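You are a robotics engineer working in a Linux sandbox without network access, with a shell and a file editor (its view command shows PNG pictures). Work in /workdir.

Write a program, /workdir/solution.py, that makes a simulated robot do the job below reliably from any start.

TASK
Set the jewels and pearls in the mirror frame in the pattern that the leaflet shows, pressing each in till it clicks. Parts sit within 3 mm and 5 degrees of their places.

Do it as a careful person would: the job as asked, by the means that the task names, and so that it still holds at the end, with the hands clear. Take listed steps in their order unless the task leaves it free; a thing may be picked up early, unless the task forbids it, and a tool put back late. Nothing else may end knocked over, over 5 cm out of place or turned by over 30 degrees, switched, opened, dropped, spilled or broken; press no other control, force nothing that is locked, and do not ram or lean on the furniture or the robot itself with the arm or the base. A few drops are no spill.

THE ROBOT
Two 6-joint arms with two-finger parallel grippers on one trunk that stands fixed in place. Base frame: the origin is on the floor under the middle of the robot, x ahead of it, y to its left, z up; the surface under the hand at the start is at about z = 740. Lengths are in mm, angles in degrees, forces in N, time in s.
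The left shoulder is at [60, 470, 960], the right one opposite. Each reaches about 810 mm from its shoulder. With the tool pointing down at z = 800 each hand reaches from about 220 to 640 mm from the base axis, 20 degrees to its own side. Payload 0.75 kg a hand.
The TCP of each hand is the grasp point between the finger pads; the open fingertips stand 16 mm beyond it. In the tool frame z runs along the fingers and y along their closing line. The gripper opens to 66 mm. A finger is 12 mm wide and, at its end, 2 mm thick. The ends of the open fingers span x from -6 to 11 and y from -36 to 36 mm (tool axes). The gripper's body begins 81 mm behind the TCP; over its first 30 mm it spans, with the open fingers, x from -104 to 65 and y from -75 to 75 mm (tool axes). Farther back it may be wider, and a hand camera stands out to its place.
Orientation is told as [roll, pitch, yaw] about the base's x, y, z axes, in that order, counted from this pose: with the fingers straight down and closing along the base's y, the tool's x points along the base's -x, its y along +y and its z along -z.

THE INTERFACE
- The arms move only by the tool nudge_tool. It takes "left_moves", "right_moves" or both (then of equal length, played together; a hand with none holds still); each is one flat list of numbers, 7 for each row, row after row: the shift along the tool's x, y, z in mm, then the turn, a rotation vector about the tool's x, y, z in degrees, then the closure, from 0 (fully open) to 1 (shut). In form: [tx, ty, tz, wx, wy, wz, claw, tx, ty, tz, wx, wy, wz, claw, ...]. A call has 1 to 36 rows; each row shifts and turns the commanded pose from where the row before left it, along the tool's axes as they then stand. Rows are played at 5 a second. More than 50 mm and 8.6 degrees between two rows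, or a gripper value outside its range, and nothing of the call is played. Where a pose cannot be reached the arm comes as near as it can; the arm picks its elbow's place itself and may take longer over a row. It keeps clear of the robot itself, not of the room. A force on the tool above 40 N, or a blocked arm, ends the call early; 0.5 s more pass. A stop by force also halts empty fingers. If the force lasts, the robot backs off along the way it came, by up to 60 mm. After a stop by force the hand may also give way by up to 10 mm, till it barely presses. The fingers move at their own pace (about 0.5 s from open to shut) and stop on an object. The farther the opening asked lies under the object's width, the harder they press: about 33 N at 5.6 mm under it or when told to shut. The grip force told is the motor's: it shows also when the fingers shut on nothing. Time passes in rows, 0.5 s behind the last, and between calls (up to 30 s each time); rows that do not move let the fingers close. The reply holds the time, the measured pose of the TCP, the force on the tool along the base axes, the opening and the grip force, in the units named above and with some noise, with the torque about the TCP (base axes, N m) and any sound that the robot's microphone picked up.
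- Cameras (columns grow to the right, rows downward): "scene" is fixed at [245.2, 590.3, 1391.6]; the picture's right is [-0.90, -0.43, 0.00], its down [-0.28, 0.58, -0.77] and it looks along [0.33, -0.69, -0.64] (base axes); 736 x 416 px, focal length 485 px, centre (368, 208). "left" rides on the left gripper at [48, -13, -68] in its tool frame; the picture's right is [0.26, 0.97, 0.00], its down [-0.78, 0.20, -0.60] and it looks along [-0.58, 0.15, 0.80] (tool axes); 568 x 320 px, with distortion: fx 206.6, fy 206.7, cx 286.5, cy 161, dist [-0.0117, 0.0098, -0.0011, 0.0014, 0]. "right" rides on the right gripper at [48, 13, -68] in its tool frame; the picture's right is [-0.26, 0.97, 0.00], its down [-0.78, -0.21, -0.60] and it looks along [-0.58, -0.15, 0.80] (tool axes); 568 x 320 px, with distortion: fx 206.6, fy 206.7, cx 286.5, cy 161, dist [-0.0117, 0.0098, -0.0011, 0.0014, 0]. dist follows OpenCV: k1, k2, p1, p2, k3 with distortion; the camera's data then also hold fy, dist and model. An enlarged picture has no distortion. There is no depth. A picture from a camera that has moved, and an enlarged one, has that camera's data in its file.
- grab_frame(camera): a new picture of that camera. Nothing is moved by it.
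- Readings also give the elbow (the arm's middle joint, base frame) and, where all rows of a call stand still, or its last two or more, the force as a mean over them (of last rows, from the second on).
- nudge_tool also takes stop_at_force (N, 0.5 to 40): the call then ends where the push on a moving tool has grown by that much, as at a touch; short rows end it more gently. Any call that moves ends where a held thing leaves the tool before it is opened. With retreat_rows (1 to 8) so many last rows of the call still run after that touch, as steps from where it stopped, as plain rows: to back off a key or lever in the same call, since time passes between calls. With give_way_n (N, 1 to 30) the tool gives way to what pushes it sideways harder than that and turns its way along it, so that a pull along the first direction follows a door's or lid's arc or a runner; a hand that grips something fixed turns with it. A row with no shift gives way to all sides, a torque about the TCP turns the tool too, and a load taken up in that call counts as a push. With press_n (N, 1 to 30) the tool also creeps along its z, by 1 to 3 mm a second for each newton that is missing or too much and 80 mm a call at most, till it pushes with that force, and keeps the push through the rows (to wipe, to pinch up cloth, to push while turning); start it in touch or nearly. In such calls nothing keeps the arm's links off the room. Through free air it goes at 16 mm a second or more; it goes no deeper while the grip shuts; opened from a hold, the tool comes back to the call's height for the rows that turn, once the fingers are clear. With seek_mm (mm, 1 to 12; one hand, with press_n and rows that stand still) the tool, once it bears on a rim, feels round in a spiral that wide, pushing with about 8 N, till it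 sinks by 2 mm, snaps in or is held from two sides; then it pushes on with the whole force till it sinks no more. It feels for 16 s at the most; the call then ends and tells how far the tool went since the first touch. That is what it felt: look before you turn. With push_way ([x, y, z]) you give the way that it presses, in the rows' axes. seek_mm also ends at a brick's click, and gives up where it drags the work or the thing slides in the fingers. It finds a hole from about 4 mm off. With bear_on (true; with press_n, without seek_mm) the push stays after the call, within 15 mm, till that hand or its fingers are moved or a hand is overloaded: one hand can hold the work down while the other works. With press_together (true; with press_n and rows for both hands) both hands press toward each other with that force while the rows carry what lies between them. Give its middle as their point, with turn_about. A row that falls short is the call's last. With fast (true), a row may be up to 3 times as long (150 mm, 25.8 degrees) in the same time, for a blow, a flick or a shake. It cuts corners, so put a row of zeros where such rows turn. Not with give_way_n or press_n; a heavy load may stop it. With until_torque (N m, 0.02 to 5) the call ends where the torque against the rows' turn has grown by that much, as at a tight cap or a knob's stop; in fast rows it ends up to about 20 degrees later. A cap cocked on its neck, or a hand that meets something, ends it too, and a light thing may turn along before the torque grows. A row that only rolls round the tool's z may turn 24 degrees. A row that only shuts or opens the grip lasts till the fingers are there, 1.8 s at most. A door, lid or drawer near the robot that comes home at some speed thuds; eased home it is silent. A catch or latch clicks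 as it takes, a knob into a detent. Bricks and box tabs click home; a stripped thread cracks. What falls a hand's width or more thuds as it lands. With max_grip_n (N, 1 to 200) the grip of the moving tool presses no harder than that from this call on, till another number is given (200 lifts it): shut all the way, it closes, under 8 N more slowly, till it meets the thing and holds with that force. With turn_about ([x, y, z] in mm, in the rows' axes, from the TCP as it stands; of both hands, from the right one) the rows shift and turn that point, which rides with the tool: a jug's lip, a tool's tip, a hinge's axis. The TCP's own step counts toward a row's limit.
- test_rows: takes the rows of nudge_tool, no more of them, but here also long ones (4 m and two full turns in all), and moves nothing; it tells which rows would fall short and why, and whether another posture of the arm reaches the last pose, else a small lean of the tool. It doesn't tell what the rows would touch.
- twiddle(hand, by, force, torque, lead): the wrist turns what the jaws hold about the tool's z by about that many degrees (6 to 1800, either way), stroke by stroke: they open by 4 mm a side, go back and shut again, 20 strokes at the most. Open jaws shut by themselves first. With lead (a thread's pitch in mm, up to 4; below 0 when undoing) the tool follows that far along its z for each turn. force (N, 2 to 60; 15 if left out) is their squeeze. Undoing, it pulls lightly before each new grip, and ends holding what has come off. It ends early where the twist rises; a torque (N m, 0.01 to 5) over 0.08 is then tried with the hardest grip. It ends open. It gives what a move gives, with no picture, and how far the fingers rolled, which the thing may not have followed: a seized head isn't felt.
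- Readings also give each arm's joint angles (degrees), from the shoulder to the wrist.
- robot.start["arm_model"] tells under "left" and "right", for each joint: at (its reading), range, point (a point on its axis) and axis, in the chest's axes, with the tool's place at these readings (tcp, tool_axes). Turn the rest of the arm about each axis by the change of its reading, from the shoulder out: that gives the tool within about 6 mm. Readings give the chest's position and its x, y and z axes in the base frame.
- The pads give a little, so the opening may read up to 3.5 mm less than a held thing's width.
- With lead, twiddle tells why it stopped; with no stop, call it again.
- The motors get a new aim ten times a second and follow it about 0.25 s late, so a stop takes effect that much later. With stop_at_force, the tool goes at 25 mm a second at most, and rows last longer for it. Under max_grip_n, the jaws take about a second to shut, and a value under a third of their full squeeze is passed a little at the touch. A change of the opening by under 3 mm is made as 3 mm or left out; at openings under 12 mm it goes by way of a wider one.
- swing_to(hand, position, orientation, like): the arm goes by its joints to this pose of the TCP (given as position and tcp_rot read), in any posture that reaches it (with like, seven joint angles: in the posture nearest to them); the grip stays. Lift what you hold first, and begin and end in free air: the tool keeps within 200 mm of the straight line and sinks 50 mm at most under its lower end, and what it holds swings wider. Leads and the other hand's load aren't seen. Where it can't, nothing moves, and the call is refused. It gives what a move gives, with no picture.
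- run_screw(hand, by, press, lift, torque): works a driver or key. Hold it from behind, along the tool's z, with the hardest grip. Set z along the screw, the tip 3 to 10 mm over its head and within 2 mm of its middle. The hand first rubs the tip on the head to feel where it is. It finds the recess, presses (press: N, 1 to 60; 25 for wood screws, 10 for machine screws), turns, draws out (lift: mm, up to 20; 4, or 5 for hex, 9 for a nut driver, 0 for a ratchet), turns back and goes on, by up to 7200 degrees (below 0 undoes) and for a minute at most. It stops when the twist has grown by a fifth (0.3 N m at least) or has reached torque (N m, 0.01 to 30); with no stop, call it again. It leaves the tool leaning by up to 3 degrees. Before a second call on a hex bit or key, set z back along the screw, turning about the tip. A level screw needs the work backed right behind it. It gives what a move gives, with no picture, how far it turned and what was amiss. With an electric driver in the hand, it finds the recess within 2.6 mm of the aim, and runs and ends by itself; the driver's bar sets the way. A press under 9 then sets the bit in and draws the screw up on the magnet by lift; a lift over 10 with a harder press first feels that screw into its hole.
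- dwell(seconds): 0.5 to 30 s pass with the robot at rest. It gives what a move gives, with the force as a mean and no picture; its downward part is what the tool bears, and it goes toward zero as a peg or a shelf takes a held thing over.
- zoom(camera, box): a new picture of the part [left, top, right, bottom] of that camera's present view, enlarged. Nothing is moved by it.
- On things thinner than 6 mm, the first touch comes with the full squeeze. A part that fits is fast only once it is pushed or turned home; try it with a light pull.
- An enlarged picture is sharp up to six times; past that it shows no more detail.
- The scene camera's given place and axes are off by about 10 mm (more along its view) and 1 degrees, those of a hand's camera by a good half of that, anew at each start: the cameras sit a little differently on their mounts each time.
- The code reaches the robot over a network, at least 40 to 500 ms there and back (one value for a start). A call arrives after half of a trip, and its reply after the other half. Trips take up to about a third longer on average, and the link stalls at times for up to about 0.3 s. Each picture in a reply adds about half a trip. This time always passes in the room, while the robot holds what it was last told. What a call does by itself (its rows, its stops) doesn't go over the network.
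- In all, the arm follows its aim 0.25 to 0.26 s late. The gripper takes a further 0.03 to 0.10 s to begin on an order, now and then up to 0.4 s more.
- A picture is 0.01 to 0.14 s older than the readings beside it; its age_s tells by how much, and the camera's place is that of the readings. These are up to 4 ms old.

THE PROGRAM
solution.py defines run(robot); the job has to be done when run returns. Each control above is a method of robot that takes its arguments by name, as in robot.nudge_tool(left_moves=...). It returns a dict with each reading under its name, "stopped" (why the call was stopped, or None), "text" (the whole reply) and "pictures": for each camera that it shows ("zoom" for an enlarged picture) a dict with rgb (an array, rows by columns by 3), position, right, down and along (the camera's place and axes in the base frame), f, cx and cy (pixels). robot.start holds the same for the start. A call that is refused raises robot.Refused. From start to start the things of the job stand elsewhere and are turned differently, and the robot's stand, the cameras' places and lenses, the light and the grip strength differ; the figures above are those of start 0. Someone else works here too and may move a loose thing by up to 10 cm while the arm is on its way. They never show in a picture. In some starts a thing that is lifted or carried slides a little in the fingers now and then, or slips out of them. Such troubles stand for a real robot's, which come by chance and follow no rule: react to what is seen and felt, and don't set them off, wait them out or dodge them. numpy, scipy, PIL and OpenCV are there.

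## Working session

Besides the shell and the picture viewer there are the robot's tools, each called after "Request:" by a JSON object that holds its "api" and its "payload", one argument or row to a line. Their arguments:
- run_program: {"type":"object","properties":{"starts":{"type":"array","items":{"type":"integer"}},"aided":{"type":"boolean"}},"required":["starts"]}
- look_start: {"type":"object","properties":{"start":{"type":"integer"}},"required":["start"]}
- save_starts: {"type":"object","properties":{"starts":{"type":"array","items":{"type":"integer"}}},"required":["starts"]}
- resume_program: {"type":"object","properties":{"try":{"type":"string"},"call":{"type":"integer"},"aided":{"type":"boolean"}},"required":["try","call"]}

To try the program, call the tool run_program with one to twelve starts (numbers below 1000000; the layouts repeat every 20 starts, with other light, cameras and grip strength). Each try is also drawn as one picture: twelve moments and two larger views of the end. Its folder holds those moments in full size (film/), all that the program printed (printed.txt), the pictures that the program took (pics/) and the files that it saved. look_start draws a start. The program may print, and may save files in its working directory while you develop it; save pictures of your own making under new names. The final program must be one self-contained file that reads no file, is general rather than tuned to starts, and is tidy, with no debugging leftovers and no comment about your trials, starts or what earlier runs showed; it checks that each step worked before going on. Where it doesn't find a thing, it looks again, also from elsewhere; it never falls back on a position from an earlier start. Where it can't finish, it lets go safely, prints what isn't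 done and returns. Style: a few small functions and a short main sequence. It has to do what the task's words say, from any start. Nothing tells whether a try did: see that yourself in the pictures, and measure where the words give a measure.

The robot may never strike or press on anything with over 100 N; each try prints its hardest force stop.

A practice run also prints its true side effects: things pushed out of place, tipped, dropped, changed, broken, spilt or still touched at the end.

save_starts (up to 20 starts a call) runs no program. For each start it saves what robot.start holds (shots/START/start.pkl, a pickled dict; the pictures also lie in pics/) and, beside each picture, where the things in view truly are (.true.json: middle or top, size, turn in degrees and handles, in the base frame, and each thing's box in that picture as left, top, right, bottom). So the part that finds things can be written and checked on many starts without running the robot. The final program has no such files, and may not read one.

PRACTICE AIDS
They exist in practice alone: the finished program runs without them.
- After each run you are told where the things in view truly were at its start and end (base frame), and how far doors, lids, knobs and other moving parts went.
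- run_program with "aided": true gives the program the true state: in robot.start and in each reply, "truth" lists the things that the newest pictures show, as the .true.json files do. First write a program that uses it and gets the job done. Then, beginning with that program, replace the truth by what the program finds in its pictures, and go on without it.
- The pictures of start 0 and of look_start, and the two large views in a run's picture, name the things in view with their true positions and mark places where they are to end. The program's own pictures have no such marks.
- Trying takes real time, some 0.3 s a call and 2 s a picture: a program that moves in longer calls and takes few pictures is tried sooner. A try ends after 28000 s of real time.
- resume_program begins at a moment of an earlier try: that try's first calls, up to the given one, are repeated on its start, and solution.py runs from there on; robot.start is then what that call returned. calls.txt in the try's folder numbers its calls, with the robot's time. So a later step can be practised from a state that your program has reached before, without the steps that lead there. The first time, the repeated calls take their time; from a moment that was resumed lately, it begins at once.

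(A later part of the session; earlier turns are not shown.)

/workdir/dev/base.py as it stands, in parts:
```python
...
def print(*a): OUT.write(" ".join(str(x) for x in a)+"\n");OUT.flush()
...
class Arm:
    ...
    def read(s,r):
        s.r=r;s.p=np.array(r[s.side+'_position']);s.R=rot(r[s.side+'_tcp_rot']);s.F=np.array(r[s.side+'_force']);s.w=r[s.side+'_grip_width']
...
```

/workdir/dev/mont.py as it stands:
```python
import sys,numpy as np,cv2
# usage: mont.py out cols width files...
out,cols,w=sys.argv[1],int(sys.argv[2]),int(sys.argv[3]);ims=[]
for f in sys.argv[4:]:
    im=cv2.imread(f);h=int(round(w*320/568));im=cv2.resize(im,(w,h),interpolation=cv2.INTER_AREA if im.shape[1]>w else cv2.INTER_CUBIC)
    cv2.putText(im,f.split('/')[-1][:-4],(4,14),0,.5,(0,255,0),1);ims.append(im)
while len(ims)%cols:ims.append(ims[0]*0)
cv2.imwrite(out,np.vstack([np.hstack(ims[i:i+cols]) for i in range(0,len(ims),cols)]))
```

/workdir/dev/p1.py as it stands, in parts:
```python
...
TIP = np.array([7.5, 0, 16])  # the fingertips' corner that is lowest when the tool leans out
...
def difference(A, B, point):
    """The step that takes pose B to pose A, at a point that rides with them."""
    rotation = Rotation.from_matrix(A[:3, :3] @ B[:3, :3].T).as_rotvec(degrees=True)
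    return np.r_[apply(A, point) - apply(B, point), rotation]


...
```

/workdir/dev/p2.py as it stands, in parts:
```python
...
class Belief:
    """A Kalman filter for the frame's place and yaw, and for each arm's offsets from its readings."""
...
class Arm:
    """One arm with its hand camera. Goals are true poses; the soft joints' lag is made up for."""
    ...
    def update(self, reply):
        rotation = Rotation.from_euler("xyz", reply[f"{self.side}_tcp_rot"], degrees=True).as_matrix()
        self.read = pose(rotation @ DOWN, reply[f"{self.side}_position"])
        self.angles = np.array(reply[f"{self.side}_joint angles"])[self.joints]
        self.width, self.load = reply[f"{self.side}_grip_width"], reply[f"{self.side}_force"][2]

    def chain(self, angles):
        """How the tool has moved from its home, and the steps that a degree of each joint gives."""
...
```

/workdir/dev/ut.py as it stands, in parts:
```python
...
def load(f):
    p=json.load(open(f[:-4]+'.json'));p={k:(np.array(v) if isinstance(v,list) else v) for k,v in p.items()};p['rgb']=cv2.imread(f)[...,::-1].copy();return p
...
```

View /workdir/runs/010_start0/film.png

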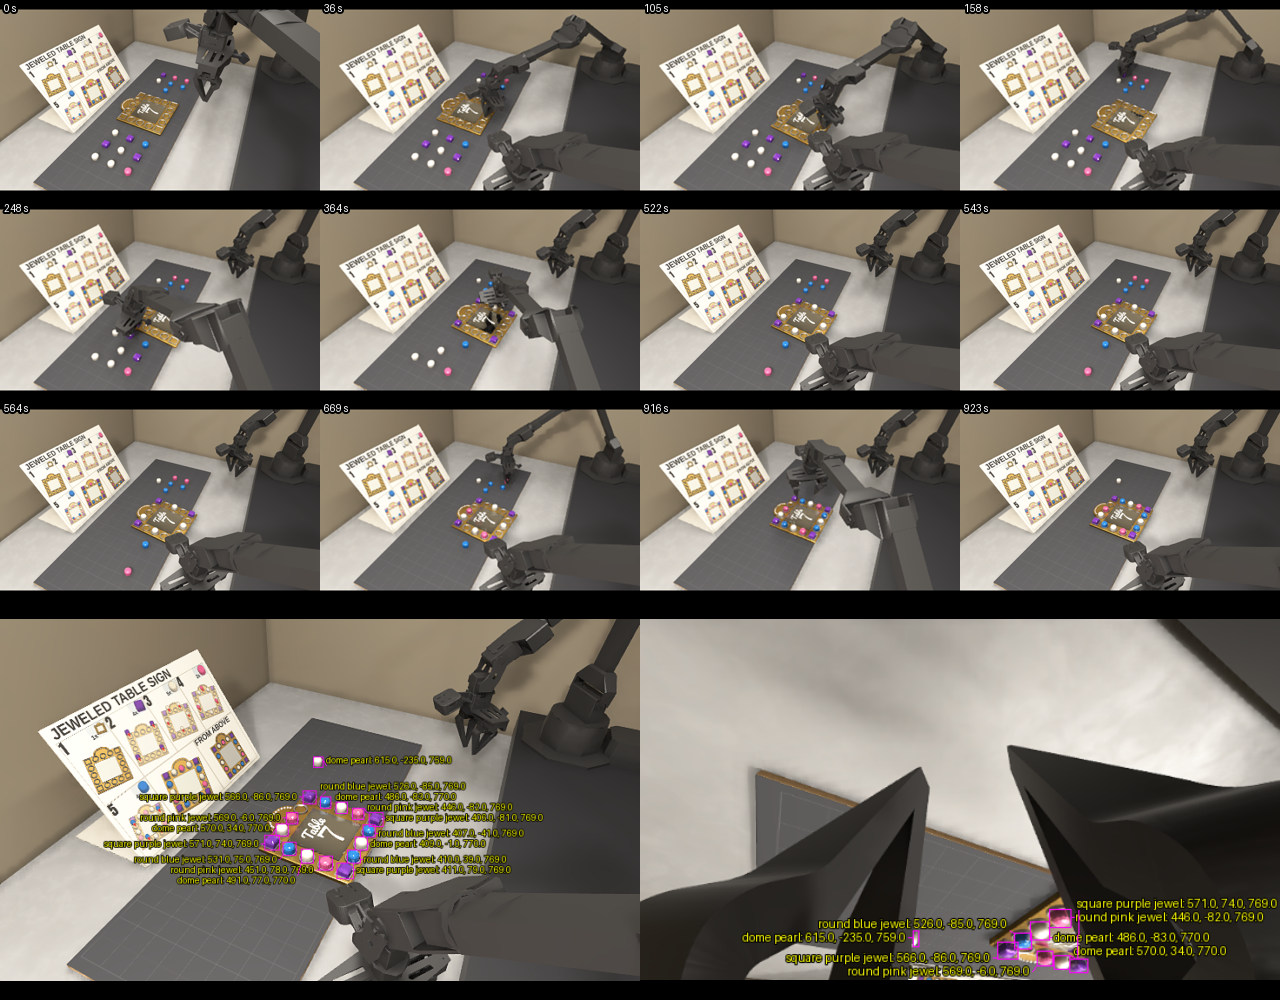

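```bash
cd /workdir; grep -v '^\.' runs/010_start0/out.txt | cut -c1-200 | head -90; wc -l runs/010_start0/out.txt
```

```text
mount [ 49.4  -8.2 -66.1]
mount [ 45.1  10.  -63.9]
   pattern 2.94
pattern ['purple', 'blue', 'pearl', 'blue', 'purple', 'pink', 'pink', 'pearl', 'pearl', 'blue', 'blue', 'purple', 'pearl', 'pink', 'pearl', 'purple']
   find_frame 0.68
   find_frame 0.41
   frame [-19.5  -7.7   0.5   0.1   2.6  -0.2] 290 0.49 d001
   frame [-2.   0.3  0.3  0.8 -0.2  0.2] 262 0.50 d002
   find_frame 0.33
   frame [-13.5  -8.4  -0.8   2.3   4.8  -3.7] 284 0.49 d003
   frame [ 1.  -2.5 -0.6  0.3  0.   0.1] 256 0.49 d004
===== draw [-73.1  17.6   0. ] [568.1 -17.6 765.8  -2.1]
   frame [ 0.5 -1.2  0.2  0.7  0.1  0. ] 264 0.52 d005
   find_frame 0.31
   frame [4.3 1.4 0.3 0.  0.1 0.2] 303 0.44 d006
   frame [-0.4 -1.7 -0.6 -0.2  0.1 -0.1] 241 0.47 d007
===== draw [-44.   18.1   0. ] [539.  -18.1 766.8  -1.4]
   frame [-0.3  0.  -0.4  0.5 -0.   0.1] 278 0.52 d008
   find_frame 0.29
   frame [ 2.2 -0.3 -0.5 -0.2  0.2 -0.8] 308 0.45 d009
   frame [-0.8 -1.1 -0.2 -0.2  0.1 -0. ] 268 0.47 d010
===== draw [-29.9  14.5   0. ] [524.9 -14.5 767.2  -1.9]
   frame [-0.1  0.5  0.5  0.4 -0.2  0.1] 300 0.52 d011
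   find_frame 0.27
   frame [-14.9   5.4  -0.1   0.1   0.3  -5.2] 319 0.43 d012
   frame [-1.1  0.3  1.1 -0.   0.  -0.2] 259 0.46 d013
   find_frame 0.57
survey [('purple', 498.0, 206.0), ('purple', 565.0, 145.0), ('purple', 632.0, 206.0), ('pearl', 566.0, 205.0), ('pearl', 566.0, 266.0), ('pearl', 633.0, 267.0), ('pearl', 635.0, -250.0), ('pearl', 634
survey [('purple', 498.0, 206.0), ('purple', 565.0, 145.0), ('purple', 632.0, 206.0), ('pearl', 566.0, 205.0), ('pearl', 566.0, 266.0), ('pearl', 633.0, 267.0), ('pearl', 635.0, -250.0), ('pearl', 634
survey [('purple', 498.0, 206.0), ('purple', 565.0, 145.0), ('purple', 632.0, 206.0), ('pearl', 566.0, 205.0), ('pearl', 566.0, 266.0), ('pearl', 633.0, 267.0), ('pearl', 635.0, -250.0), ('pearl', 634
survey [('purple', 498.0, 206.0), ('purple', 565.0, 145.0), ('purple', 632.0, 206.0), ('pearl', 566.0, 205.0), ('pearl', 566.0, 266.0), ('pearl', 633.0, 267.0), ('pearl', 635.0, -250.0), ('pearl', 634
survey [('purple', 498.0, 206.0), ('purple', 565.0, 145.0), ('purple', 632.0, 206.0), ('pearl', 566.0, 205.0), ('pearl', 566.0, 266.0), ('pearl', 633.0, 267.0), ('pearl', 635.0, -250.0), ('pearl', 634
===== right purple [ 620.2 -301.9] (2, -2)
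   jewel [ 624.8 -305.6  753.5] [ 4.6 -3.7  0.  -0.   0.3  5.6] 0.55 in hand [12.9 -3.5 64.5] d019
take purple 29.25 (1 az-1 t16) (4 az-7 t16)
   jewel [ 625.  -306.2  754. ] [ 0.2 -0.6  0.5 -0.4  0.  -0.8] 0.57 in hand [10.1 -3.  35.4] d020
   miss [  0.4  -3.2 -12.8   0.2  -0.5   0.1]
   jewel [ 625.6 -306.   753. ] [ 0.6  0.2 -1.   0.6  0.1  0.4] 0.57 in hand [ 5.7 -0.1 21.5] d021
   miss [ 1.1 -0.2  1.7  0.4  0.2 -0.4]
   jewel [ 625.1 -306.1  753.5] [-0.5 -0.2  0.5 -0.1 -0.1 -0.2] 0.55 in hand [ 4.9  1.1 19.8] d022
   miss [ 1.4  1.1  3.6 -0.1 -0.7  0.1]
   jewel [ 625.  -306.   753.5] [-0.1  0.1 -0.1 -0.1 -0.1 -0.1] 0.56 in hand [ 8.3  0.2 21.4] d023
   miss [-1.4  0.3  1.1 -0.1 -0.   0. ]
   jewel [ 624.8 -305.9  753.9] [-0.2  0.1  0.5  0.1 -0.  -1.2] 0.54 in hand [ 9.3 -0.4 20.9] d024
   jewel [557.3 -88.7 778.7] [ 0.5 -0.  -0.4 -0.   0.   1.2] 0.60 in hand [ 8.9 -0.3 21.3] d025
   frame [ 0.8 -0.7  0.6  0.5 -0.1 -0. ] 123 0.57 d026
   foot [ 2.1  0.6 10.6] [-0.3  0.9] 0.88 grip height [-0.1  0.3  5.5]
   jewel [553.9 -89.5 774.9] [-0.1  0.   0.1  0.1 -0.1  0. ] 0.60 in hand [ 9.  -0.3 21.2] d027
   frame [ 0.7 -0.2  0.   0.1 -0.  -0.2] 70 0.58 d028
   foot [-0.4  0.3  7.4] [-0.  0.] 0.13 grip height [-0.   0.3  5.4]
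   pressed True [('purp', 542, -79, 769, -95, 0)]
RESULT (2, -2) True True [('purp', 542, -79, 769, -95, 0)]
===== left purple [632.3 206.1] (2, 2)
   jewel [624.  217.2 754. ] [-8.3 11.1  0.6  0.3 -0.1  5.8] 0.62 in hand [27.2 10.2 62.7] d029
take purple 44.42 (1 az-1 t22) (5 az-7 t22)
   jewel [624.2 216.9 754.2] [ 0.2 -0.3  0.2 -0.  -0.1 -0. ] 0.67 in hand [16.3 -1.2 36.5] d030
   miss [ -2.1  -1.2 -15.8   0.2  -0.5   0.1]
   jewel [624.7 216.9 753.8] [ 0.5  0.  -0.4 -0.2  0.3  0.8] 0.51 in hand [ 9.5  1.4 22.9] d031
   miss [-0.6  1.4 -0.7  0.   0.5 -0.1]
   jewel [625.6 215.8 753.3] [ 0.9 -1.  -0.4  0.   0.1 -0.2] 0.55 in hand [10.   0.1 23.5] d032
   jewel [575.4  70.9 781.2] [0.5 0.2 0.5 0.1 0.3 0.3] 0.47 in hand [ 9.4  0.3 23.2] d033
   frame [-6.7 11.4 -0.9  0.6  0.4 -0.2] 119 0.31 d034
   foot [ 9.9 -8.2 15. ] [-0.2  0.7] 0.80 grip height [-1.1 -0.3  7.4]
   jewel [565.6  76.3 772.4] [-0.1 -0.1  0.  -0.   0.1 -0.3] 0.45 in hand [ 9.4  0.2 23.2] d035
   frame [1.1 2.1 0.4 0.  0.  0.7] 71 0.59 d036
   foot [-1.8 -2.1  4.6] [ 0.2 -0.3] 88.85 grip height [-1.1 -0.2  7.4]
   jewel [568.1  77.2 772.7] [ 0.  -0.  -0.1 -0.  -0.  -0.3] 0.47 in hand [ 9.4  0.2 23.3] d037
   frame [ 0.5  0.7  0.7 -0.  -0.1  0.3] 68 0.58 d038
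   foot [0.8 0.3 4.5] [0.3 0.2] 89.93 grip height [-1.1 -0.2  7.4]
   pressed True [('purp', 558, 80, 769, -95, 0)]
RESULT (2, 2) True True [('purp', 558, 80, 769, -95, 0)]
===== left purple [565.3 144.8] (-2, -2)
   jewel [560.7 153.5 755. ] [-4.6  8.7  1.6  0.2 -0.   7. ] 0.69 in hand [29.8  6.4 64.7] d039
take purple 29.64 (2 az0 t16) (3 az-96 t16)
   jewel [559.1 151.9 754.5] [-1.6 -1.6 -0.5 -0.1  0.1 -0.4] 0.65 in hand [18.6  3.1 52.7] d040
   miss [ -1.9   2.3 -31.9   1.2   1.    0.9]
   jewel [559.6 152.  753.7] [ 0.5  0.1 -0.8 -0.3  0.   0.5] 0.57 in hand [ 6.3  0.  24.3] d041
   miss [ 1.3  0.1 -1.2 -0.3 -0.3 -0.3]
   jewel [559.7 152.2 753.8] [ 0.1  0.2  0.  -0.1  0.1  0. ] 0.57 in hand [ 8.  -0.8 22.5] d042
   miss [-0.8 -0.8  0.1 -0.1  0.  -0.2]
   jewel [559.4 151.5 754.2] [-0.3 -0.7  0.4  0.  -0.1 -0.1] 0.56 in hand [ 8.9  0.  22.1] d043
   jewel [391.8 -65.9 782.6] [-0.1 -0.2 -0.   0.   0.2 -0.2] 0.54 in hand [ 8.7 -0.1 22.1] d044
   frame [ 0.5 -1.8  0.1  0.1 -0.2  0.2] 153 0.53 d045
   foot [ 1.   1.2 14.9] [0.4 0.2] 89.39 grip height [-0.6  0.1  6.2]
   jewel [388.9 -64.5 769.6] [ 0.1 -0.   0.1  0.3 -0.3  0.8] 0.51 in hand [ 8.7  0.1 22. ] d046
   frame [-0.4 -0.3  0.2  0.1  0.1 -0. ] 82 0.51 d047
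   foot [-0.9  1.9  1.9] [-0.3 -0.6] 0.97 grip height [-0.6 -0.1  6.1]
   jewel [389.5 -66.7 772.5] [-0.  -0.1 -0.2  0.1  0.  -0.1] 0.56 in hand [ 8.6  0.  22.3] d048
   frame [-0.2 -0.2  0.1  0.2  0.   0. ] 81 0.54 d049
   foot [-0.2 -0.2  5. ] [ 0.1 -0.1] 89.74 grip height [-0.7 -0.   6.3]
899 runs/010_start0/out.txt
```

```bash
cd /workdir && grep -v '^\.' runs/010_start0/out.txt | grep -v '^   \(jewel\|frame\|miss\|foot\)' | cut -c1-520 | tail -n +18
```

```text
survey [('purple', 498.0, 206.0), ('purple', 565.0, 145.0), ('purple', 632.0, 206.0), ('pearl', 566.0, 205.0), ('pearl', 566.0, 266.0), ('pearl', 633.0, 267.0), ('pearl', 635.0, -250.0), ('pearl', 634.0, 144.0), ('pink', 497.0, 267.0), ('blue', 499.0, 145.0), ('blue', 501.0, -247.0), ('blue', 567.0, -247.0), ('blue', 567.0, -187.0), ('pink', 492.0, -301.0), ('pink', 549.0, -283.0), ('blue', 486.0, -223.0), ('blue', 550.0, -224.0)] d017
survey [('purple', 498.0, 206.0), ('purple', 565.0, 145.0), ('purple', 632.0, 206.0), ('pearl', 566.0, 205.0), ('pearl', 566.0, 266.0), ('pearl', 633.0, 267.0), ('pearl', 635.0, -250.0), ('pearl', 634.0, 144.0), ('pink', 497.0, 267.0), ('blue', 499.0, 145.0), ('blue', 501.0, -247.0), ('blue', 567.0, -247.0), ('blue', 567.0, -187.0), ('pink', 492.0, -301.0), ('pink', 549.0, -283.0), ('blue', 486.0, -223.0), ('blue', 550.0, -224.0), ('purple', 620.0, -302.0)] d018
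===== right purple [ 620.2 -301.9] (2, -2)
take purple 29.25 (1 az-1 t16) (4 az-7 t16)
   pressed True [('purp', 542, -79, 769, -95, 0)]
RESULT (2, -2) True True [('purp', 542, -79, 769, -95, 0)]
===== left purple [632.3 206.1] (2, 2)
take purple 44.42 (1 az-1 t22) (5 az-7 t22)
   pressed True [('purp', 558, 80, 769, -95, 0)]
RESULT (2, 2) True True [('purp', 558, 80, 769, -95, 0)]
===== left purple [565.3 144.8] (-2, -2)
take purple 29.64 (2 az0 t16) (3 az-96 t16)
   pressed True [('purp', 383, -64, 769, 174, 0)]
RESULT (-2, -2) True True [('purp', 383, -64, 769, 174, 0)]
===== left purple [498.4 205.7] (-2, 2)
take purple 4.32 (2 az-0 t0) (2 az-6 t0)
   pressed True [('purp', 399, 95, 769, -96, 0)]
RESULT (-2, 2) True True [('purp', 399, 95, 769, -96, 0)]
===== left pearl [634.  143.9] (0, -2)
LOST [('purp', 399, 95, 769, -96, 0), ('pear', 615, -235, 759, -90, 0), ('pink', 485, 275, 758, -90, 0), ('pear', 615, 275, 759, -90, 0), ('blue', 550, -175, 758, -90, 0), ('blue', 485, 155, 758, -90, 0), ('pear', 550, 275, 759, -90, 0), ('pear', 550, 215, 759, -90, 0), ('pink', 550, -295, 758, -90, 0), ('pink', 485, -295, 758, -90, 0), ('purp', 543, -80, 769, -95, 0), ('blue', 550, -235, 758, -90, 0), ('pear', 615, 155, 759, -90, 0), ('blue', 485, -235, 758, -90, 0), ('purp', 558, 80, 769, -95, 0), ('proj', 565, -
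   find_frame 0.53
survey [('pearl', 563.0, 270.0), ('pearl', 563.0, 209.0), ('pearl', 630.0, 271.0), ('pearl', 632.0, -247.0), ('pearl', 631.0, 148.0), ('pink', 494.0, 271.0), ('blue', 495.0, 149.0), ('blue', 498.0, -244.0), ('blue', 564.0, -184.0), ('blue', 564.0, -244.0)] d059
===== left pearl [630.9 148. ] (0, -2)
take pearl 57.05 (0 az-29 t28) (3 az-53 t28)
   pressed True [('pear', 462, -71, 770, -114, 1)]
RESULT (0, -2) True True [('pear', 462, -71, 770, -114, 0)]
===== left pearl [630.1 270.7] (2, 1)
take pearl 44.96 (0 az-19 t22) (7 az-56 t22)
   pressed True [('pear', 554, 40, 770, -128, 0)]
RESULT (2, 1) True True [('pear', 554, 40, 770, -128, 0)]
===== left pearl [562.7 270.2] (-2, 0)
take pearl 0.00 (0 az-22 t0) (0 az-53 t0)
   pressed True [('pear', 391, 16, 770, -122, 0)]
RESULT (-2, 0) True True [('pear', 391, 16, 770, -122, 0)]
===== left pearl [563.1 209. ] (0, 2)
take pearl 0.00 (0 az-27 t0) (0 az-42 t0)
   pressed True [('pear', 479, 88, 770, -105, 0)]
RESULT (0, 2) True True [('pear', 479, 88, 770, -105, 0)]
===== right pearl [ 632.  -246.9] (2, -1)
LOST [('pear', 615, -235, 759, -90, 0), ('pink', 485, 275, 758, -90, 0), ('pear', 554, 40, 770, -128, 0), ('purp', 383, -63, 769, 174, 0), ('blue', 550, -175, 758, -90, 0), ('blue', 485, 155, 758, -90, 0), ('pear', 391, 16, 770, -122, 0), ('pear', 479, 88, 770, -105, 0), ('pink', 550, -295, 758, -90, 0), ('pink', 485, -295, 758, -90, 0), ('purp', 542, -79, 769, -95, 0), ('blue', 550, -235, 758, -90, 0), ('pear', 462, -71, 770, -114, 0), ('blue', 485, -235, 758, -90, 0), ('purp', 558, 80, 769, -95, 0), ('proj', 565,
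   find_frame 0.42
survey [('pearl', 629.0, -247.0), ('pink', 492.0, 271.0), ('blue', 493.0, 149.0), ('blue', 495.0, -244.0), ('blue', 561.0, -244.0), ('blue', 561.0, -184.0)] d101
===== right pearl [ 629.4 -246.7] (2, -1)
LOST [('pear', 615, -235, 759, -90, 0), ('pink', 485, 275, 758, -90, 0), ('pear', 554, 40, 770, -128, 0), ('purp', 383, -63, 769, 174, 0), ('blue', 550, -175, 758, -90, 0), ('blue', 485, 155, 758, -90, 0), ('pear', 391, 16, 770, -122, 0), ('pear', 479, 88, 770, -105, 0), ('pink', 550, -295, 758, -90, 0), ('pink', 485, -295, 758, -90, 0), ('purp', 542, -79, 769, -95, 0), ('blue', 550, -235, 758, -90, 0), ('pear', 462, -71, 770, -114, 0), ('blue', 485, -235, 758, -90, 0), ('purp', 558, 80, 769, -95, 0), ('proj', 565,
   find_frame 0.42
survey [('pearl', 629.0, -247.0), ('pink', 492.0, 271.0), ('blue', 493.0, 149.0), ('blue', 495.0, -244.0), ('blue', 561.0, -244.0), ('blue', 561.0, -184.0)] d103
===== right pearl [ 629.5 -246.9] (2, -1)
LOST [('pear', 615, -235, 759, -90, 0), ('pink', 485, 275, 758, -90, 0), ('pear', 554, 40, 770, -128, 0), ('purp', 383, -63, 769, 174, 0), ('blue', 550, -175, 758, -90, 0), ('blue', 485, 155, 758, -90, 0), ('pear', 391, 16, 770, -122, 0), ('pear', 479, 88, 770, -105, 0), ('pink', 550, -295, 758, -90, 0), ('pink', 485, -295, 758, -90, 0), ('purp', 542, -79, 769, -95, 0), ('blue', 550, -235, 758, -90, 0), ('pear', 462, -71, 770, -114, 0), ('blue', 485, -235, 758, -90, 0), ('purp', 558, 80, 769, -95, 0), ('proj', 565,
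   find_frame 0.42
survey [('pearl', 629.0, -247.0), ('pink', 492.0, 271.0), ('blue', 493.0, 149.0), ('blue', 495.0, -244.0), ('blue', 561.0, -244.0), ('blue', 561.0, -184.0)] d105
===== right pearl [ 629.5 -246.8] (2, -1)
LOST [('pear', 615, -235, 759, -90, 0), ('pink', 485, 275, 758, -90, 0), ('pear', 554, 40, 770, -128, 0), ('purp', 383, -63, 769, 174, 0), ('blue', 550, -175, 758, -90, 0), ('blue', 485, 155, 758, -90, 0), ('pear', 391, 16, 770, -122, 0), ('pear', 479, 88, 770, -105, 0), ('pink', 550, -295, 758, -90, 0), ('pink', 485, -295, 758, -90, 0), ('purp', 542, -79, 769, -95, 0), ('blue', 550, -235, 758, -90, 0), ('pear', 462, -71, 770, -114, 0), ('blue', 485, -235, 758, -90, 0), ('purp', 558, 80, 769, -95, 0), ('proj', 565,
   find_frame 0.42
survey [('pearl', 629.0, -247.0), ('pink', 492.0, 271.0), ('blue', 493.0, 149.0), ('blue', 495.0, -244.0), ('blue', 561.0, -244.0), ('blue', 561.0, -184.0)] d107
===== right pearl [ 629.4 -246.6] (2, -1)
LOST [('pear', 615, -235, 759, -90, 0), ('pink', 485, 275, 758, -90, 0), ('pear', 554, 40, 770, -128, 0), ('purp', 383, -63, 769, 174, 0), ('blue', 550, -175, 758, -90, 0), ('blue', 485, 155, 758, -90, 0), ('pear', 391, 16, 770, -122, 0), ('pear', 479, 88, 770, -105, 0), ('pink', 550, -295, 758, -90, 0), ('pink', 485, -295, 758, -90, 0), ('purp', 542, -79, 769, -95, 0), ('blue', 550, -235, 758, -90, 0), ('pear', 462, -71, 770, -114, 0), ('blue', 485, -235, 758, -90, 0), ('purp', 558, 80, 769, -95, 0), ('proj', 565,
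   find_frame 0.42
survey [('pearl', 629.0, -247.0), ('pink', 492.0, 271.0), ('blue', 492.0, 149.0), ('blue', 495.0, -244.0), ('blue', 561.0, -244.0), ('blue', 561.0, -184.0)] d109
===== left pink [491.7 270.9] (-1, 2)
take pink 0.00 (0 az-24 t0) (0 az-45 t0)
   pressed True [('pink', 439, 92, 769, -111, 0)]
RESULT (-1, 2) True True [('pink', 439, 92, 769, -111, 0)]
   find_frame 0.42
survey [('pearl', 630.0, -247.0), ('blue', 493.0, 149.0), ('blue', 495.0, -244.0), ('blue', 561.0, -244.0), ('blue', 561.0, -184.0)] d118
survey [('pearl', 630.0, -247.0), ('blue', 493.0, 149.0), ('blue', 495.0, -244.0), ('blue', 561.0, -244.0), ('blue', 561.0, -184.0)] d119
survey [('pearl', 630.0, -247.0), ('blue', 493.0, 149.0), ('blue', 495.0, -244.0), ('blue', 561.0, -244.0), ('blue', 561.0, -184.0), ('pink', 489.0, -295.0), ('pink', 547.0, -289.0)] d120
===== right pink [ 546.7 -288.5] (2, 0)
take pink 60.48 (3 az-26 t28) (4 az43 t28)
   pressed True [('pink', 549, -1, 769, -22, 0)]
RESULT (2, 0) True True [('pink', 550, -1, 769, -22, 0)]
===== right pink [ 488.6 -294.9] (-1, -2)
take pink 0.00 (0 az22 t0) (0 az47 t0)
   pressed True [('pink', 422, -68, 769, -64, 0)]
RESULT (-1, -2) True True [('pink', 422, -68, 769, -64, 0)]
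===== right blue [ 561.4 -184.5] (-2, 1)
take blue 16.80 (0 az30 t12) (0 az57 t12)
   pressed True [('blue', 395, 56, 769, -64, 0)]
RESULT (-2, 1) True True [('blue', 395, 56, 769, -64, 0)]
===== right blue [ 495.1 -244. ] (1, -2)
take blue 4.03 (0 az28 t2) (2 az41 t2)
   pressed True [('blue', 501, -76, 769, -77, 0)]
RESULT (1, -2) True True [('blue', 501, -76, 769, -77, 0)]
===== right blue [ 561.3 -244.4] (-2, -1)
take blue 0.00 (0 az25 t0) (0 az53 t0)
   pressed True [('blue', 386, -23, 769, -61, 0)]
RESULT (-2, -1) True True [('blue', 386, -23, 769, -61, 0)]
===== left blue [492.6 149. ] (1, 2)
take blue 9.54 (0 az-36 t6) (2 az-40 t6)
   pressed True [('blue', 519, 83, 769, -93, 0)]
RESULT (1, 2) True True [('blue', 519, 83, 769, -93, 0)]
===== back [ 89.7 -21.5  -0. ] [478.4   3.9 766.1  -6.4]
   at edge d175
   find_frame 0.25
===== back [71.7 -8.5 -0. ] [496.4  -9.1 766.4  -2.2]
   at edge d178
   find_frame 0.23
END [(2, -1)] [498.7  -9.9 767.1  -2.2] [('purp', 411, 79, 769, -92, 0), ('pear', 615, -235, 759, -90, 0), ('pink', 451, 78, 769, -107, 0), ('pear', 570, 34, 770, -124, 0), ('purp', 406, -81, 769, 178, 0), ('blue', 410, 39, 769, -59, 0), ('blue', 531, 75, 769, -89, 0), ('pear', 409, -1, 770, -118, 0), ('pear', 491, 77, 770, -101, 0), ('pink', 569, -6, 769, -18, 0), ('pink', 446, -82, 769, -59, 0), ('purp', 566, -86, 769, -91, 0), ('blue', 407, -41, 769, -57, 0), ('pear', 486, -83, 770, -110, 0), ('blue', 526, -85, 
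```

```bash
cd /workdir && grep -v '^\.' runs/010_start3/out.txt | grep -v '^   \(jewel\|frame\|miss\|foot\)' | cut -c1-420 | tail -n +3
```

```text
   pattern 2.52
pattern ['purple', 'blue', 'pearl', 'blue', 'purple', 'pink', 'pink', 'pearl', 'pearl', 'blue', 'blue', 'purple', 'pearl', 'pink', 'pearl', 'purple']
   find_frame 0.66
   find_frame 0.40
   find_frame 0.29
   find_frame 0.29
===== draw [-64.9  13.7   0. ] [559.9 -13.7 765.   -1.6]
   find_frame 0.38
===== draw [-62.2  16.    0. ] [557.2 -16.  763.7  -2. ]
   find_frame 0.25
===== draw [-39.8  13.4   0. ] [534.8 -13.4 766.   -2. ]
   find_frame 0.25
   find_frame 0.51
survey [('purple', 492.0, 222.0), ('purple', 557.0, 160.0), ('purple', 619.0, -291.0), ('purple', 622.0, 221.0), ('pearl', 558.0, 223.0), ('pearl', 558.0, 284.0), ('pearl', 620.0, -230.0), ('pearl', 623.0, 163.0), ('pearl', 624.0, 284.0), ('pink', 489.0, -290.0), ('pink', 492.0, 281.0), ('pink', 555.0, -291.0), ('blue', 490.0, -231.0), ('blue', 491.0, 161.0), ('blue', 555.0, -231.0), ('blue', 555.0, -170.0)] d016
===== left purple [622.4 221.1] (2, 2)
take purple 87.98 (2 az-0 t36) (7 az-1 t36)
   pressed True [('purp', 584, 72, 769, -84, 0)]
RESULT (2, 2) True True [('purp', 584, 72, 769, -84, 0)]
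===== left purple [556.9 160.4] (-2, -2)
take purple 75.79 (2 az-2 t32) (8 az-88 t32)
   pressed True [('purp', 435, -98, 769, -176, 2)]
RESULT (-2, -2) True True [('purp', 435, -99, 769, -176, 0)]
===== left purple [492.2 221.6] (-2, 2)
take purple 4.15 (2 az-0 t0) (2 az-87 t0)
   pressed True [('purp', 424, 61, 769, -175, 0)]
RESULT (-2, 2) True True [('purp', 424, 61, 769, -175, 0)]
===== right purple [ 619.4 -290.7] (2, -2)
take purple 52.03 (1 az-2 t24) (8 az3 t24)
   pressed True [('purp', 595, -88, 769, -85, 2)]
RESULT (2, -2) True True [('purp', 595, -88, 769, -86, 0)]
===== right pearl [ 620.5 -229.6] (0, -2)
take pearl 11.62 (1 az23 t8) (0 az39 t8)
   pressed True [('pear', 515, -93, 770, -73, 0)]
RESULT (0, -2) True True [('pear', 515, -93, 770, -73, 0)]
===== left pearl [623.5 162.5] (2, 1)
take pearl 69.66 (0 az-29 t30) (10 az-39 t30)
   find_frame 0.24
   pressed True [('pear', 586, 32, 770, -102, 0)]
RESULT (2, 1) True True [('pear', 586, 32, 770, -102, 0)]
===== left pearl [558.2 223.2] (-2, 0)
take pearl 10.34 (0 az-27 t8) (0 az-52 t8)
   pressed True [('pear', 429, -18, 770, -116, 0)]
RESULT (-2, 0) True True [('pear', 429, -18, 770, -116, 0)]
===== left pearl [558.5 283.6] (0, 2)
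LOST [('purp', 424, 62, 769, -175, 0), ('pear', 514, -93, 770, -74, 0), ('pink', 485, 275, 758, -90, 0), ('pear', 615, 275, 759, -90, 0), ('purp', 434, -98, 769, -176, 0), ('blue', 550, -175, 758, -90, 0), ('blue', 485, 155, 758, -90, 0), ('pear', 550, 275, 759, -90, 0), ('pear', 429, -18, 770, -116, 0), ('pink', 550, -295, 758, -90, 0), ('pink', 485, -295, 758, -90, 0), ('purp', 594, -87, 769, -86, 0), ('blue', 550,
   find_frame 0.40
survey [('pearl', 554.0, 287.0), ('pearl', 619.0, 287.0), ('pink', 484.0, -289.0), ('pink', 487.0, 284.0), ('pink', 549.0, -289.0), ('blue', 485.0, -229.0), ('blue', 486.0, 164.0), ('blue', 550.0, -229.0), ('blue', 550.0, -169.0)] d118
===== left pearl [553.6 287.1] (0, 2)
take pearl 5.69 (0 az-21 t4) (1 az-42 t4)
   pressed True [('pear', 503, 67, 770, -112, 0)]
RESULT (0, 2) True True [('pear', 503, 67, 770, -112, 0)]
===== left pink [486.9 284.3] (-1, 2)
take pink 0.00 (0 az-24 t0) (0 az-44 t0)
   pressed True [('pink', 463, 64, 769, -111, 1)]
RESULT (-1, 2) True True [('pink', 463, 64, 769, -111, 0)]
===== right pink [ 484.4 -288.9] (-1, -2)
take pink 0.00 (0 az22 t0) (0 az42 t0)
   pressed True [('pink', 474, -95, 769, -70, 0)]
RESULT (-1, -2) True True [('pink', 474, -95, 769, -70, 0)]
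===== right blue [ 550.  -229.3] (1, -2)
take blue 20.53 (0 az26 t14) (0 az38 t14)
   find_frame 0.20
   find_frame 0.20
   find_frame 0.20
   find_frame 0.36
   find_frame 0.20
END [(-2, -1), (-2, 1), (1, -2), (1, 2), (2, -1), (2, 0)] [512.5  -2.5 762.    4. ] [('purp', 424, 62, 769, -175, 0), ('pear', 514, -92, 770, -74, 0), ('pink', 464, 65, 769, -111, 0), ('pear', 615, 275, 759, -90, 0), ('purp', 434, -98, 769, -176, 0), ('blue', 550, -175, 758, -90, 0), ('blue', 485, 155, 758, -90, 0), ('pear', 503, 67, 770, -112, 0), ('pear', 429, -18, 770, -116, 0), ('pink', 550, -295, 758, -90, 0), (
```

```bash
cd /workdir && awk '/===== draw/{c++} c==1' runs/010_start0/out.txt | cut -c1-200 | head -40; echo; awk '/===== draw/{c++} c==1' runs/010_start3/out.txt | cut -c1-200 | head -30;  echo; awk '/===== back/{c++} c==1' runs/010_start0/out.txt | cut -c1-200 | head -40
```

```text
===== draw [-73.1  17.6   0. ] [568.1 -17.6 765.8  -2.1]
.travel r 24 tip [487.9 -13.2 793.6] lag [-1.5  3.7 -5.4 -0.1 -0.   0.3] F [ 9.3  9.4 -0.5] w 33.00
   frame [ 0.5 -1.2  0.2  0.7  0.1  0. ] 264 0.52 d005
.settle r 26 tip [487.  -19.5 781. ] lag [ 0.6  1.9  4.7  0.1 -0.2 -0.3] F [-2.9 -2.6  2.6] w 0.00
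.settle r 28 tip [482.8 -20.2 767.5] lag [-1.6 -0.6  1.2 -0.5  0.  -0.2] F [-10.5 -11.2   1.8] w 0.00
.settle r 30 tip [485.5 -18.3 770.9] lag [-0.6 -0.4  2.1 -0.2  0.3 -0.2] F [-11.  -11.8   2.5] w 0.00
.touch r 31 tip [486.6 -16.9 770.9] lag [ 0.6  1.   4.6  0.1  0.  -0.2] F [-5.7 -4.9  2.2] w 0.00
.touch r 32 tip [486.8 -16.8 767.7] lag [ 0.9  1.   3.9  0.1  0.  -0.2] F [-5.  -5.1  2.6] w 0.00
.touch r 33 tip [486.6 -17.  765. ] lag [ 0.6  0.9  3.7  0.1  0.  -0.2] F [-6.1 -4.9  3.3] w 0.00
.touch r 34 tip [486.8 -16.9 763.8] lag [ 0.9  0.9  5.   0.1  0.  -0.2] F [-4.7 -5.5  3.4] w 0.00
.touch r 35 tip [486.3 -17.2 761.7] lag [ 0.4  0.7  5.4 -0.   0.2 -0.2] F [ -9.7 -10.4   4. ] w 0.00
.shove r 36 tip [486.6 -17.  761.8] lag [11.6 -1.9  6.   0.8 -0.8 -0.8] F [15.  13.6  3.3] w 0.00
.shove r 37 tip [482.4 -18.1 761.7] lag [18.  -5.6  6.7  1.1 -1.2 -1.2] F [10.1  5.6  2.5] w 0.00
.shove r 38 tip [477.9 -19.5 761.5] lag [24.2 -9.9  7.2  1.  -1.7 -2. ] F [17.  11.7  4.5] w 0.00
.shove r 40 tip [475.6 -20.7 761.7] lag [ 32.5 -14.4   7.9   1.   -2.3  -2.6] F [21.2 13.2  2.1] w 0.00
.shove r 41 tip [473.1 -21.4 761.8] lag [ 40.4 -18.5   8.8   1.2  -2.7  -3.1] F [22.6 12.7  3.9] w 0.00
.shove r 42 tip [468.2 -21.8 761.7] lag [ 46.  -22.7   9.7   0.9  -2.5  -3.6] F [19.8  8.2  4.3] w 0.00
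.shove r 44 tip [462.8 -21.5 761.6] lag [ 50.8 -26.5  10.2   1.   -2.6  -4.2] F [22.2  8.5  5.3] w 0.00
.shove r 45 tip [461.3 -21.5 761.8] lag [ 59.4 -31.   10.9   0.8  -3.   -5. ] F [23.2  8.2  5.7] w 0.00
.shove r 46 tip [457.3 -20.6 761.8] lag [ 65.6 -34.4  11.7   0.5  -3.1  -5.4] F [22.6  6.7  6.5] w 0.00
.shove r 47 tip [448.1 -17.2 761.8] lag [ 66.5 -35.8  12.5   0.4  -3.3  -5.4] F [21.7  4.6  7.9] w 0.00
.shove r 49 tip [448.3 -16.4 762. ] lag [ 76.7 -39.9  13.4   0.7  -3.6  -6. ] F [4.4 5.2 0.4] w 0.00 stopped in row 3 (right hand): the arm was blocked (hand on something outside); the commanded pose 
.rise r 51 tip [446.5 -21.7 793.9] lag [ -2.2  -4.8 -11.8  -0.7   0.6  -0.1] F [ 6.7  7.5 -5.2] w 0.00
.rise r 52 tip [445.6 -22.8 802.1] lag [ -3.3  -5.7 -15.6  -1.1   1.   -0.1] F [ 0.8 -1.1 -5.1] w 0.00
.travel r 53 tip [495.2 -57.9 892.5] lag [-0.6 -1.4  1.4  0.5 -0.2 -0.2] F [-13.6 -12.6  -2.7] w 33.00
   find_frame 0.31
   frame [4.3 1.4 0.3 0.  0.1 0.2] 303 0.44 d006
.travel r 55 tip [509.1 -45.3 801.9] lag [-1.5 -2.5  1.  -0.4  0.4 -0.2] F [-13.1 -12.5   1.3] w 33.00
   frame [-0.4 -1.7 -0.6 -0.2  0.1 -0.1] 241 0.47 d007

===== draw [-64.9  13.7   0. ] [559.9 -13.7 765.   -1.6]
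.travel r 25 tip [473.5  -9.2 801.4] lag [-5.7  2.2  1.7 -0.3  0.2  0.4] F [-12.9 -15.1   0.9] w 33.00
   frame [-0.6  0.4  1.8 -0.6  1.1 -0.6] 246 0.51 d007
.settle r 27 tip [480.8 -13.5 771.7] lag [-0.8  0.8  2.  -0.   0.1  0.1] F [-5.8 -6.2  2.8] w 0.00
.settle r 29 tip [475.2 -11.5 769.9] lag [-1.   1.3  0.7 -0.4  0.3  0. ] F [-11.7 -13.1   3. ] w 0.00
.touch r 30 tip [475.6 -11.  767.8] lag [-0.8  1.8  0.9 -0.4  0.2  0. ] F [ -9.1 -11.3   2.3] w 0.00
.touch r 31 tip [476.6 -10.  768. ] lag [ 0.3  2.8  3.6 -0.1 -0.1  0.1] F [-2.6 -2.   2.8] w 0.00
.shove r 32 tip [473.5 -13.1 762.2] lag [ 7.9 -2.6 -1.4  0.1 -0.3 -0.4] F [14.6 15.   2.3] w 0.00
.shove r 33 tip [470.2 -15.3 762.8] lag [15.2 -7.7 -5.9 -0.  -0.3 -1.3] F [19.9 18.5 -2. ] w 0.00
.shove r 35 tip [458.7 -14.1 766.4] lag [14.3 -9.8 -6.6 -0.4 -0.3 -1.3] F [13.  13.3 -3.1] w 0.00
.shove r 36 tip [432.8  -4.1 759. ] lag [ -1.1  -3.8 -14.7  -1.6   1.1  -0. ] F [12.4 16.1 -4.9] w 0.00
.shove r 37 tip [424.5  -1.  766.4] lag [  1.   -4.2 -15.6  -1.3   1.    0. ] F [11.5 14.6 -4.4] w 0.00
.shove r 38 tip [412.3   3.4 769.2] lag [ -0.7  -3.3 -13.6  -1.2   0.8   0.1] F [11.7 15.2 -4.3] w 0.00
.shove r 40 tip [408.1   5.1 767.9] lag [  0.7  -3.  -13.   -1.    0.6  -0. ] F [11.9 14.4 -4.1] w 0.00
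.shove r 40 tip [408.2   5.3 767.9] lag [ 0.8  2.8  4.   0.3 -0.3  0.2] F [2.5 5.2 1.7] w 0.00
.rise r 42 tip [403.6  -0.8 785.2] lag [ -3.5  -3.4 -15.8  -1.5   1.   -0.1] F [-0.4 -0.6 -5.1] w 0.00
.rise r 43 tip [402.8  -1.6 804. ] lag [ -4.2  -4.2 -17.2  -1.5   1.   -0.1] F [ 0.1  2.  -5.6] w 0.00
.travel r 44 tip [460.6 -42.2 888.1] lag [ 0.  -2.7 -4.3 -0.5  0.3 -0.2] F [ -8.6 -10.   -2.1] w 33.00
   find_frame 0.38
   frame [ 58.4 -20.1  -0.3  -1.5   1.1   0.3] 253 0.53 d008
.travel r 46 tip [526.  -44.5 807.6] lag [ 1.1 -2.9  0.7 -0.3  0.6  0.2] F [-10.6 -10.3   1. ] w 33.00
   frame [2.6 3.3 0.6 0.1 0.1 0.2] 191 0.45 d009

===== back [ 89.7 -21.5  -0. ] [478.4   3.9 766.1  -6.4]
.travel l 874 tip [363.3   9.8 812.6] lag [ -1.7   0.4 -13.1   1.3   0.8  -0.4] F [  7.  -11.1  -3.2] w 66.00
.settle l 876 tip [368.8  18.6 779.8] lag [2.1 2.7 1.7 0.1 0.  0.1] F [-2.4  3.9  3. ] w 66.00
.settle l 878 tip [363.7  17.9 763. ] lag [ 0.7  4.  -0.1  0.3 -0.1  0.1] F [-5.   8.6  3.6] w 66.00
.lower l 879 tip [364.1  17.  761.2] lag [ 1.2  3.2  0.7  0.2 -0.2  0. ] F [-3.3  5.8  2.9] w 66.00
.lower l 880 tip [363.8  17.8 759.3] lag [ 0.8  4.  -0.2  0.4 -0.1  0.1] F [-4.5  8.1  2.4] w 66.00
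   at edge d175
.shove l 881 tip [372.   12.9 759.7] lag [-1.8  1.4  0.2  0.1 -0.  -0.3] F [-5.5 10.1  2.4] w 66.00
.shove l 882 tip [372.9  10.7 760.1] lag [-11.8   1.3   1.1   1.3   0.7  -2.3] F [-16.   22.5  12.3] w 64.30
.shove l 884 tip [377.8   3.7 760. ] lag [-17.6  -3.9   1.7   1.5   0.9  -3. ] F [-12.2  12.   13.8] w 65.30
.shove l 885 tip [382.2  -1.3 760.3] lag [-24.2  -7.8   2.7   1.1   0.8  -2.5] F [-20.4  20.9  15.6] w 65.30
.shove l 886 tip [389.6  -7.1 760.8] lag [-27.9 -13.2   4.2   0.4   0.8  -1.4] F [-21.   18.6  15.7] w 66.00
.shove l 888 tip [391.2  -8.3 760.7] lag [-37.4 -14.9   5.6   0.1   1.   -0.4] F [ 6.2 -9.9  2.3] w 66.00 stopped in row 3 (left hand): the force on the tool passed its limit at 40 N (the readings are
.push_frame_back l 889 tip [385.2  -4.9 758.7] lag [ 4.1  2.4 -1.9  0.3 -0.1 -0.2] F [  7.9 -12.6  -0.1] w 66.00
.rise l 890 tip [378.2  -1.9 792.7] lag [ -3.2   5.1 -15.2   1.2   0.9   0.1] F [ 0.9 -0.2 -5.2] w 66.00
.rise l 891 tip [378.4  -2.  806.9] lag [ -3.1   4.8 -14.5   1.2   0.8   0.2] F [ 0.5 -0.8 -5.2] w 66.00
.travel l 893 tip [459.7  21.7 892.5] lag [-2.3  0.5  2.3 -0.2 -0.   0.1] F [-12.3  11.7  -2.4] w 66.00
   find_frame 0.25
   frame [-3.1  9.6  1.2  0.7  0.5  4.3] 184 0.53 d176
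.travel l 895 tip [469.4  18.6 802.3] lag [-3.2 -0.4  3.2  0.2  0.1 -0.1] F [-12.1  12.    1.9] w 66.00
   frame [-0.8  2.  -0.3  0.3  0.1  0.2] 150 0.51 d177
```

```bash
cd /workdir && cat > dev/m7.py <<'EOF'
import pickle,sys,numpy as np,os
sys.path.insert(0,'/workdir'); os.chdir('/workdir/tmp')
exec(open('/workdir/dev/p1.py').read()+open('/workdir/dev/p2.py').read())
np.set_printoptions(precision=2,suppress=True,linewidth=200)
class R: pass
for run,st in (('010',0),('010',3)):
    r=R(); r.start=pickle.load(open(f'/workdir/shots/{st}/start.pkl','rb'))
    L=pickle.load(open(f'/workdir/runs/{run}_start{st}/log.pkl','rb'))
    for side in ('left','right'):
        a=Arm(r,side,Belief()); rows=[]; prev=None
        for e in L:
            if e['side']!=side: continue
            a.update(e['r']); T,J=a.chain(a.angles)
            lag=np.linalg.solve(J,difference(a.read,e['cmd'],TIP))
            if prev is not None and e['tag'] in('travel','rise','settle','lower') and not e['r']['stopped']:
                rows.append(np.r_[a.angles-prev,lag,J[2,1],e['tag']=='settle'])
            prev=a.angles
        rows=np.array(rows); print(run,st,side,len(rows))
        for j in range(6):
            m=rows[:,-1]==0
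            up=rows[m&(rows[:,j]>1),6+j]; dn=rows[m&(rows[:,j]<-1),6+j]
            print('  j',j,'up',len(up),np.percentile(up,[10,50,90]) if len(up) else '', 'down',len(dn),np.percentile(dn,[10,50,90]) if len(dn) else '','settle',np.percentile(rows[~m,6+j],[10,50,90]))
EOF
python3 dev/m7.py; python3 dev/mont.py tmp/a.png 2 568 runs/010_start0/d175.jpg runs/010_start0/d005.jpg runs/010_start0/d176.jpg runs/010_start0/d177.jpg
```

```text
010 0 left 181
  j 0 up 18 [-0.4  -0.07  0.1 ] down 18 [-0.46 -0.22  0.14] settle [-0.42 -0.26 -0.14]
  j 1 up 21 [-0.81 -0.41  0.42] down 53 [0.76 1.7  2.01] settle [-0.54 -0.21  0.09]
  j 2 up 14 [-0.85 -0.4   0.04] down 36 [-0.6   0.6   1.52] settle [-0.42  0.06  0.56]
  j 3 up 12 [-0.19  0.08  0.51] down 9 [0.19 0.45 0.7 ] settle [-0.01  0.34  0.92]
  j 4 up 63 [-0.71 -0.22  0.35] down 18 [-0.49 -0.07  0.59] settle [-0.02  0.41  0.7 ]
  j 5 up 14 [-0.83 -0.52 -0.11] down 21 [-0.71 -0.2   0.21] settle [-0.87 -0.48 -0.23]
010 0 right 155
  j 0 up 18 [-0.36  0.05  0.32] down 18 [-0.16  0.01  0.27] settle [0.07 0.21 0.3 ]
  j 1 up 21 [-1.06 -0.7  -0.25] down 46 [-0.14  1.09  1.47] settle [-0.83 -0.58 -0.19]
  j 2 up 19 [-1.14 -0.38  0.82] down 39 [-0.22  0.63  1.44] settle [-0.41  0.26  0.56]
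  j 3 up 12 [0.12 0.58 1.14] down 6 [0.41 0.67 0.73] settle [-0.22  0.26  1.15]
  j 4 up 61 [-0.48 -0.06  0.44] down 18 [-0.14  0.27  0.88] settle [-0.03  0.55  1.  ]
  j 5 up 14 [-0.73 -0.5  -0.02] down 21 [-0.65 -0.08  0.26] settle [-0.63 -0.    0.45]
010 3 left 156
  j 0 up 10 [-0.3  -0.16 -0.05] down 12 [-0.32 -0.09  0.25] settle [-0.42 -0.33 -0.22]
  j 1 up 14 [-0.53  0.33  1.29] down 37 [1.49 2.12 2.72] settle [-0.1   0.44  1.14]
  j 2 up 12 [-0.91 -0.27  0.53] down 22 [-2.47 -0.53  0.74] settle [-1.71 -0.35  0.46]
  j 3 up 10 [-0.62 -0.09  0.47] down 3 [-0.59  0.35  0.77] settle [-0.28  0.12  0.57]
  j 4 up 47 [-0.77 -0.04  1.4 ] down 12 [-0.77 -0.46  0.49] settle [-0.29  0.35  0.99]
  j 5 up 9 [-0.58 -0.15  0.51] down 14 [-0.12  0.27  0.68] settle [-0.37 -0.09  0.27]
010 3 right 121
  j 0 up 11 [-0.3  -0.06  0.25] down 13 [-0.39 -0.1   0.1 ] settle [-0.02  0.11  0.22]
  j 1 up 13 [-0.96 -0.42  0.54] down 30 [0.29 1.18 1.82] settle [-0.74 -0.54 -0.05]
  j 2 up 14 [-0.61 -0.25  0.22] down 17 [-1.4   0.49  1.35] settle [-0.59  0.37  0.92]
  j 3 up 3 [0.01 0.47 0.6 ] down 4 [0.21 0.26 0.59] settle [-0.19  0.12  0.53]
  j 4 up 40 [-0.54 -0.13  0.54] down 13 [-0.13  0.38  0.96] settle [-0.18  0.28  0.95]
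  j 5 up 7 [-0.54 -0.34  0.09] down 12 [-0.21 -0.03  0.22] settle [-0.3  -0.04  0.27]
```

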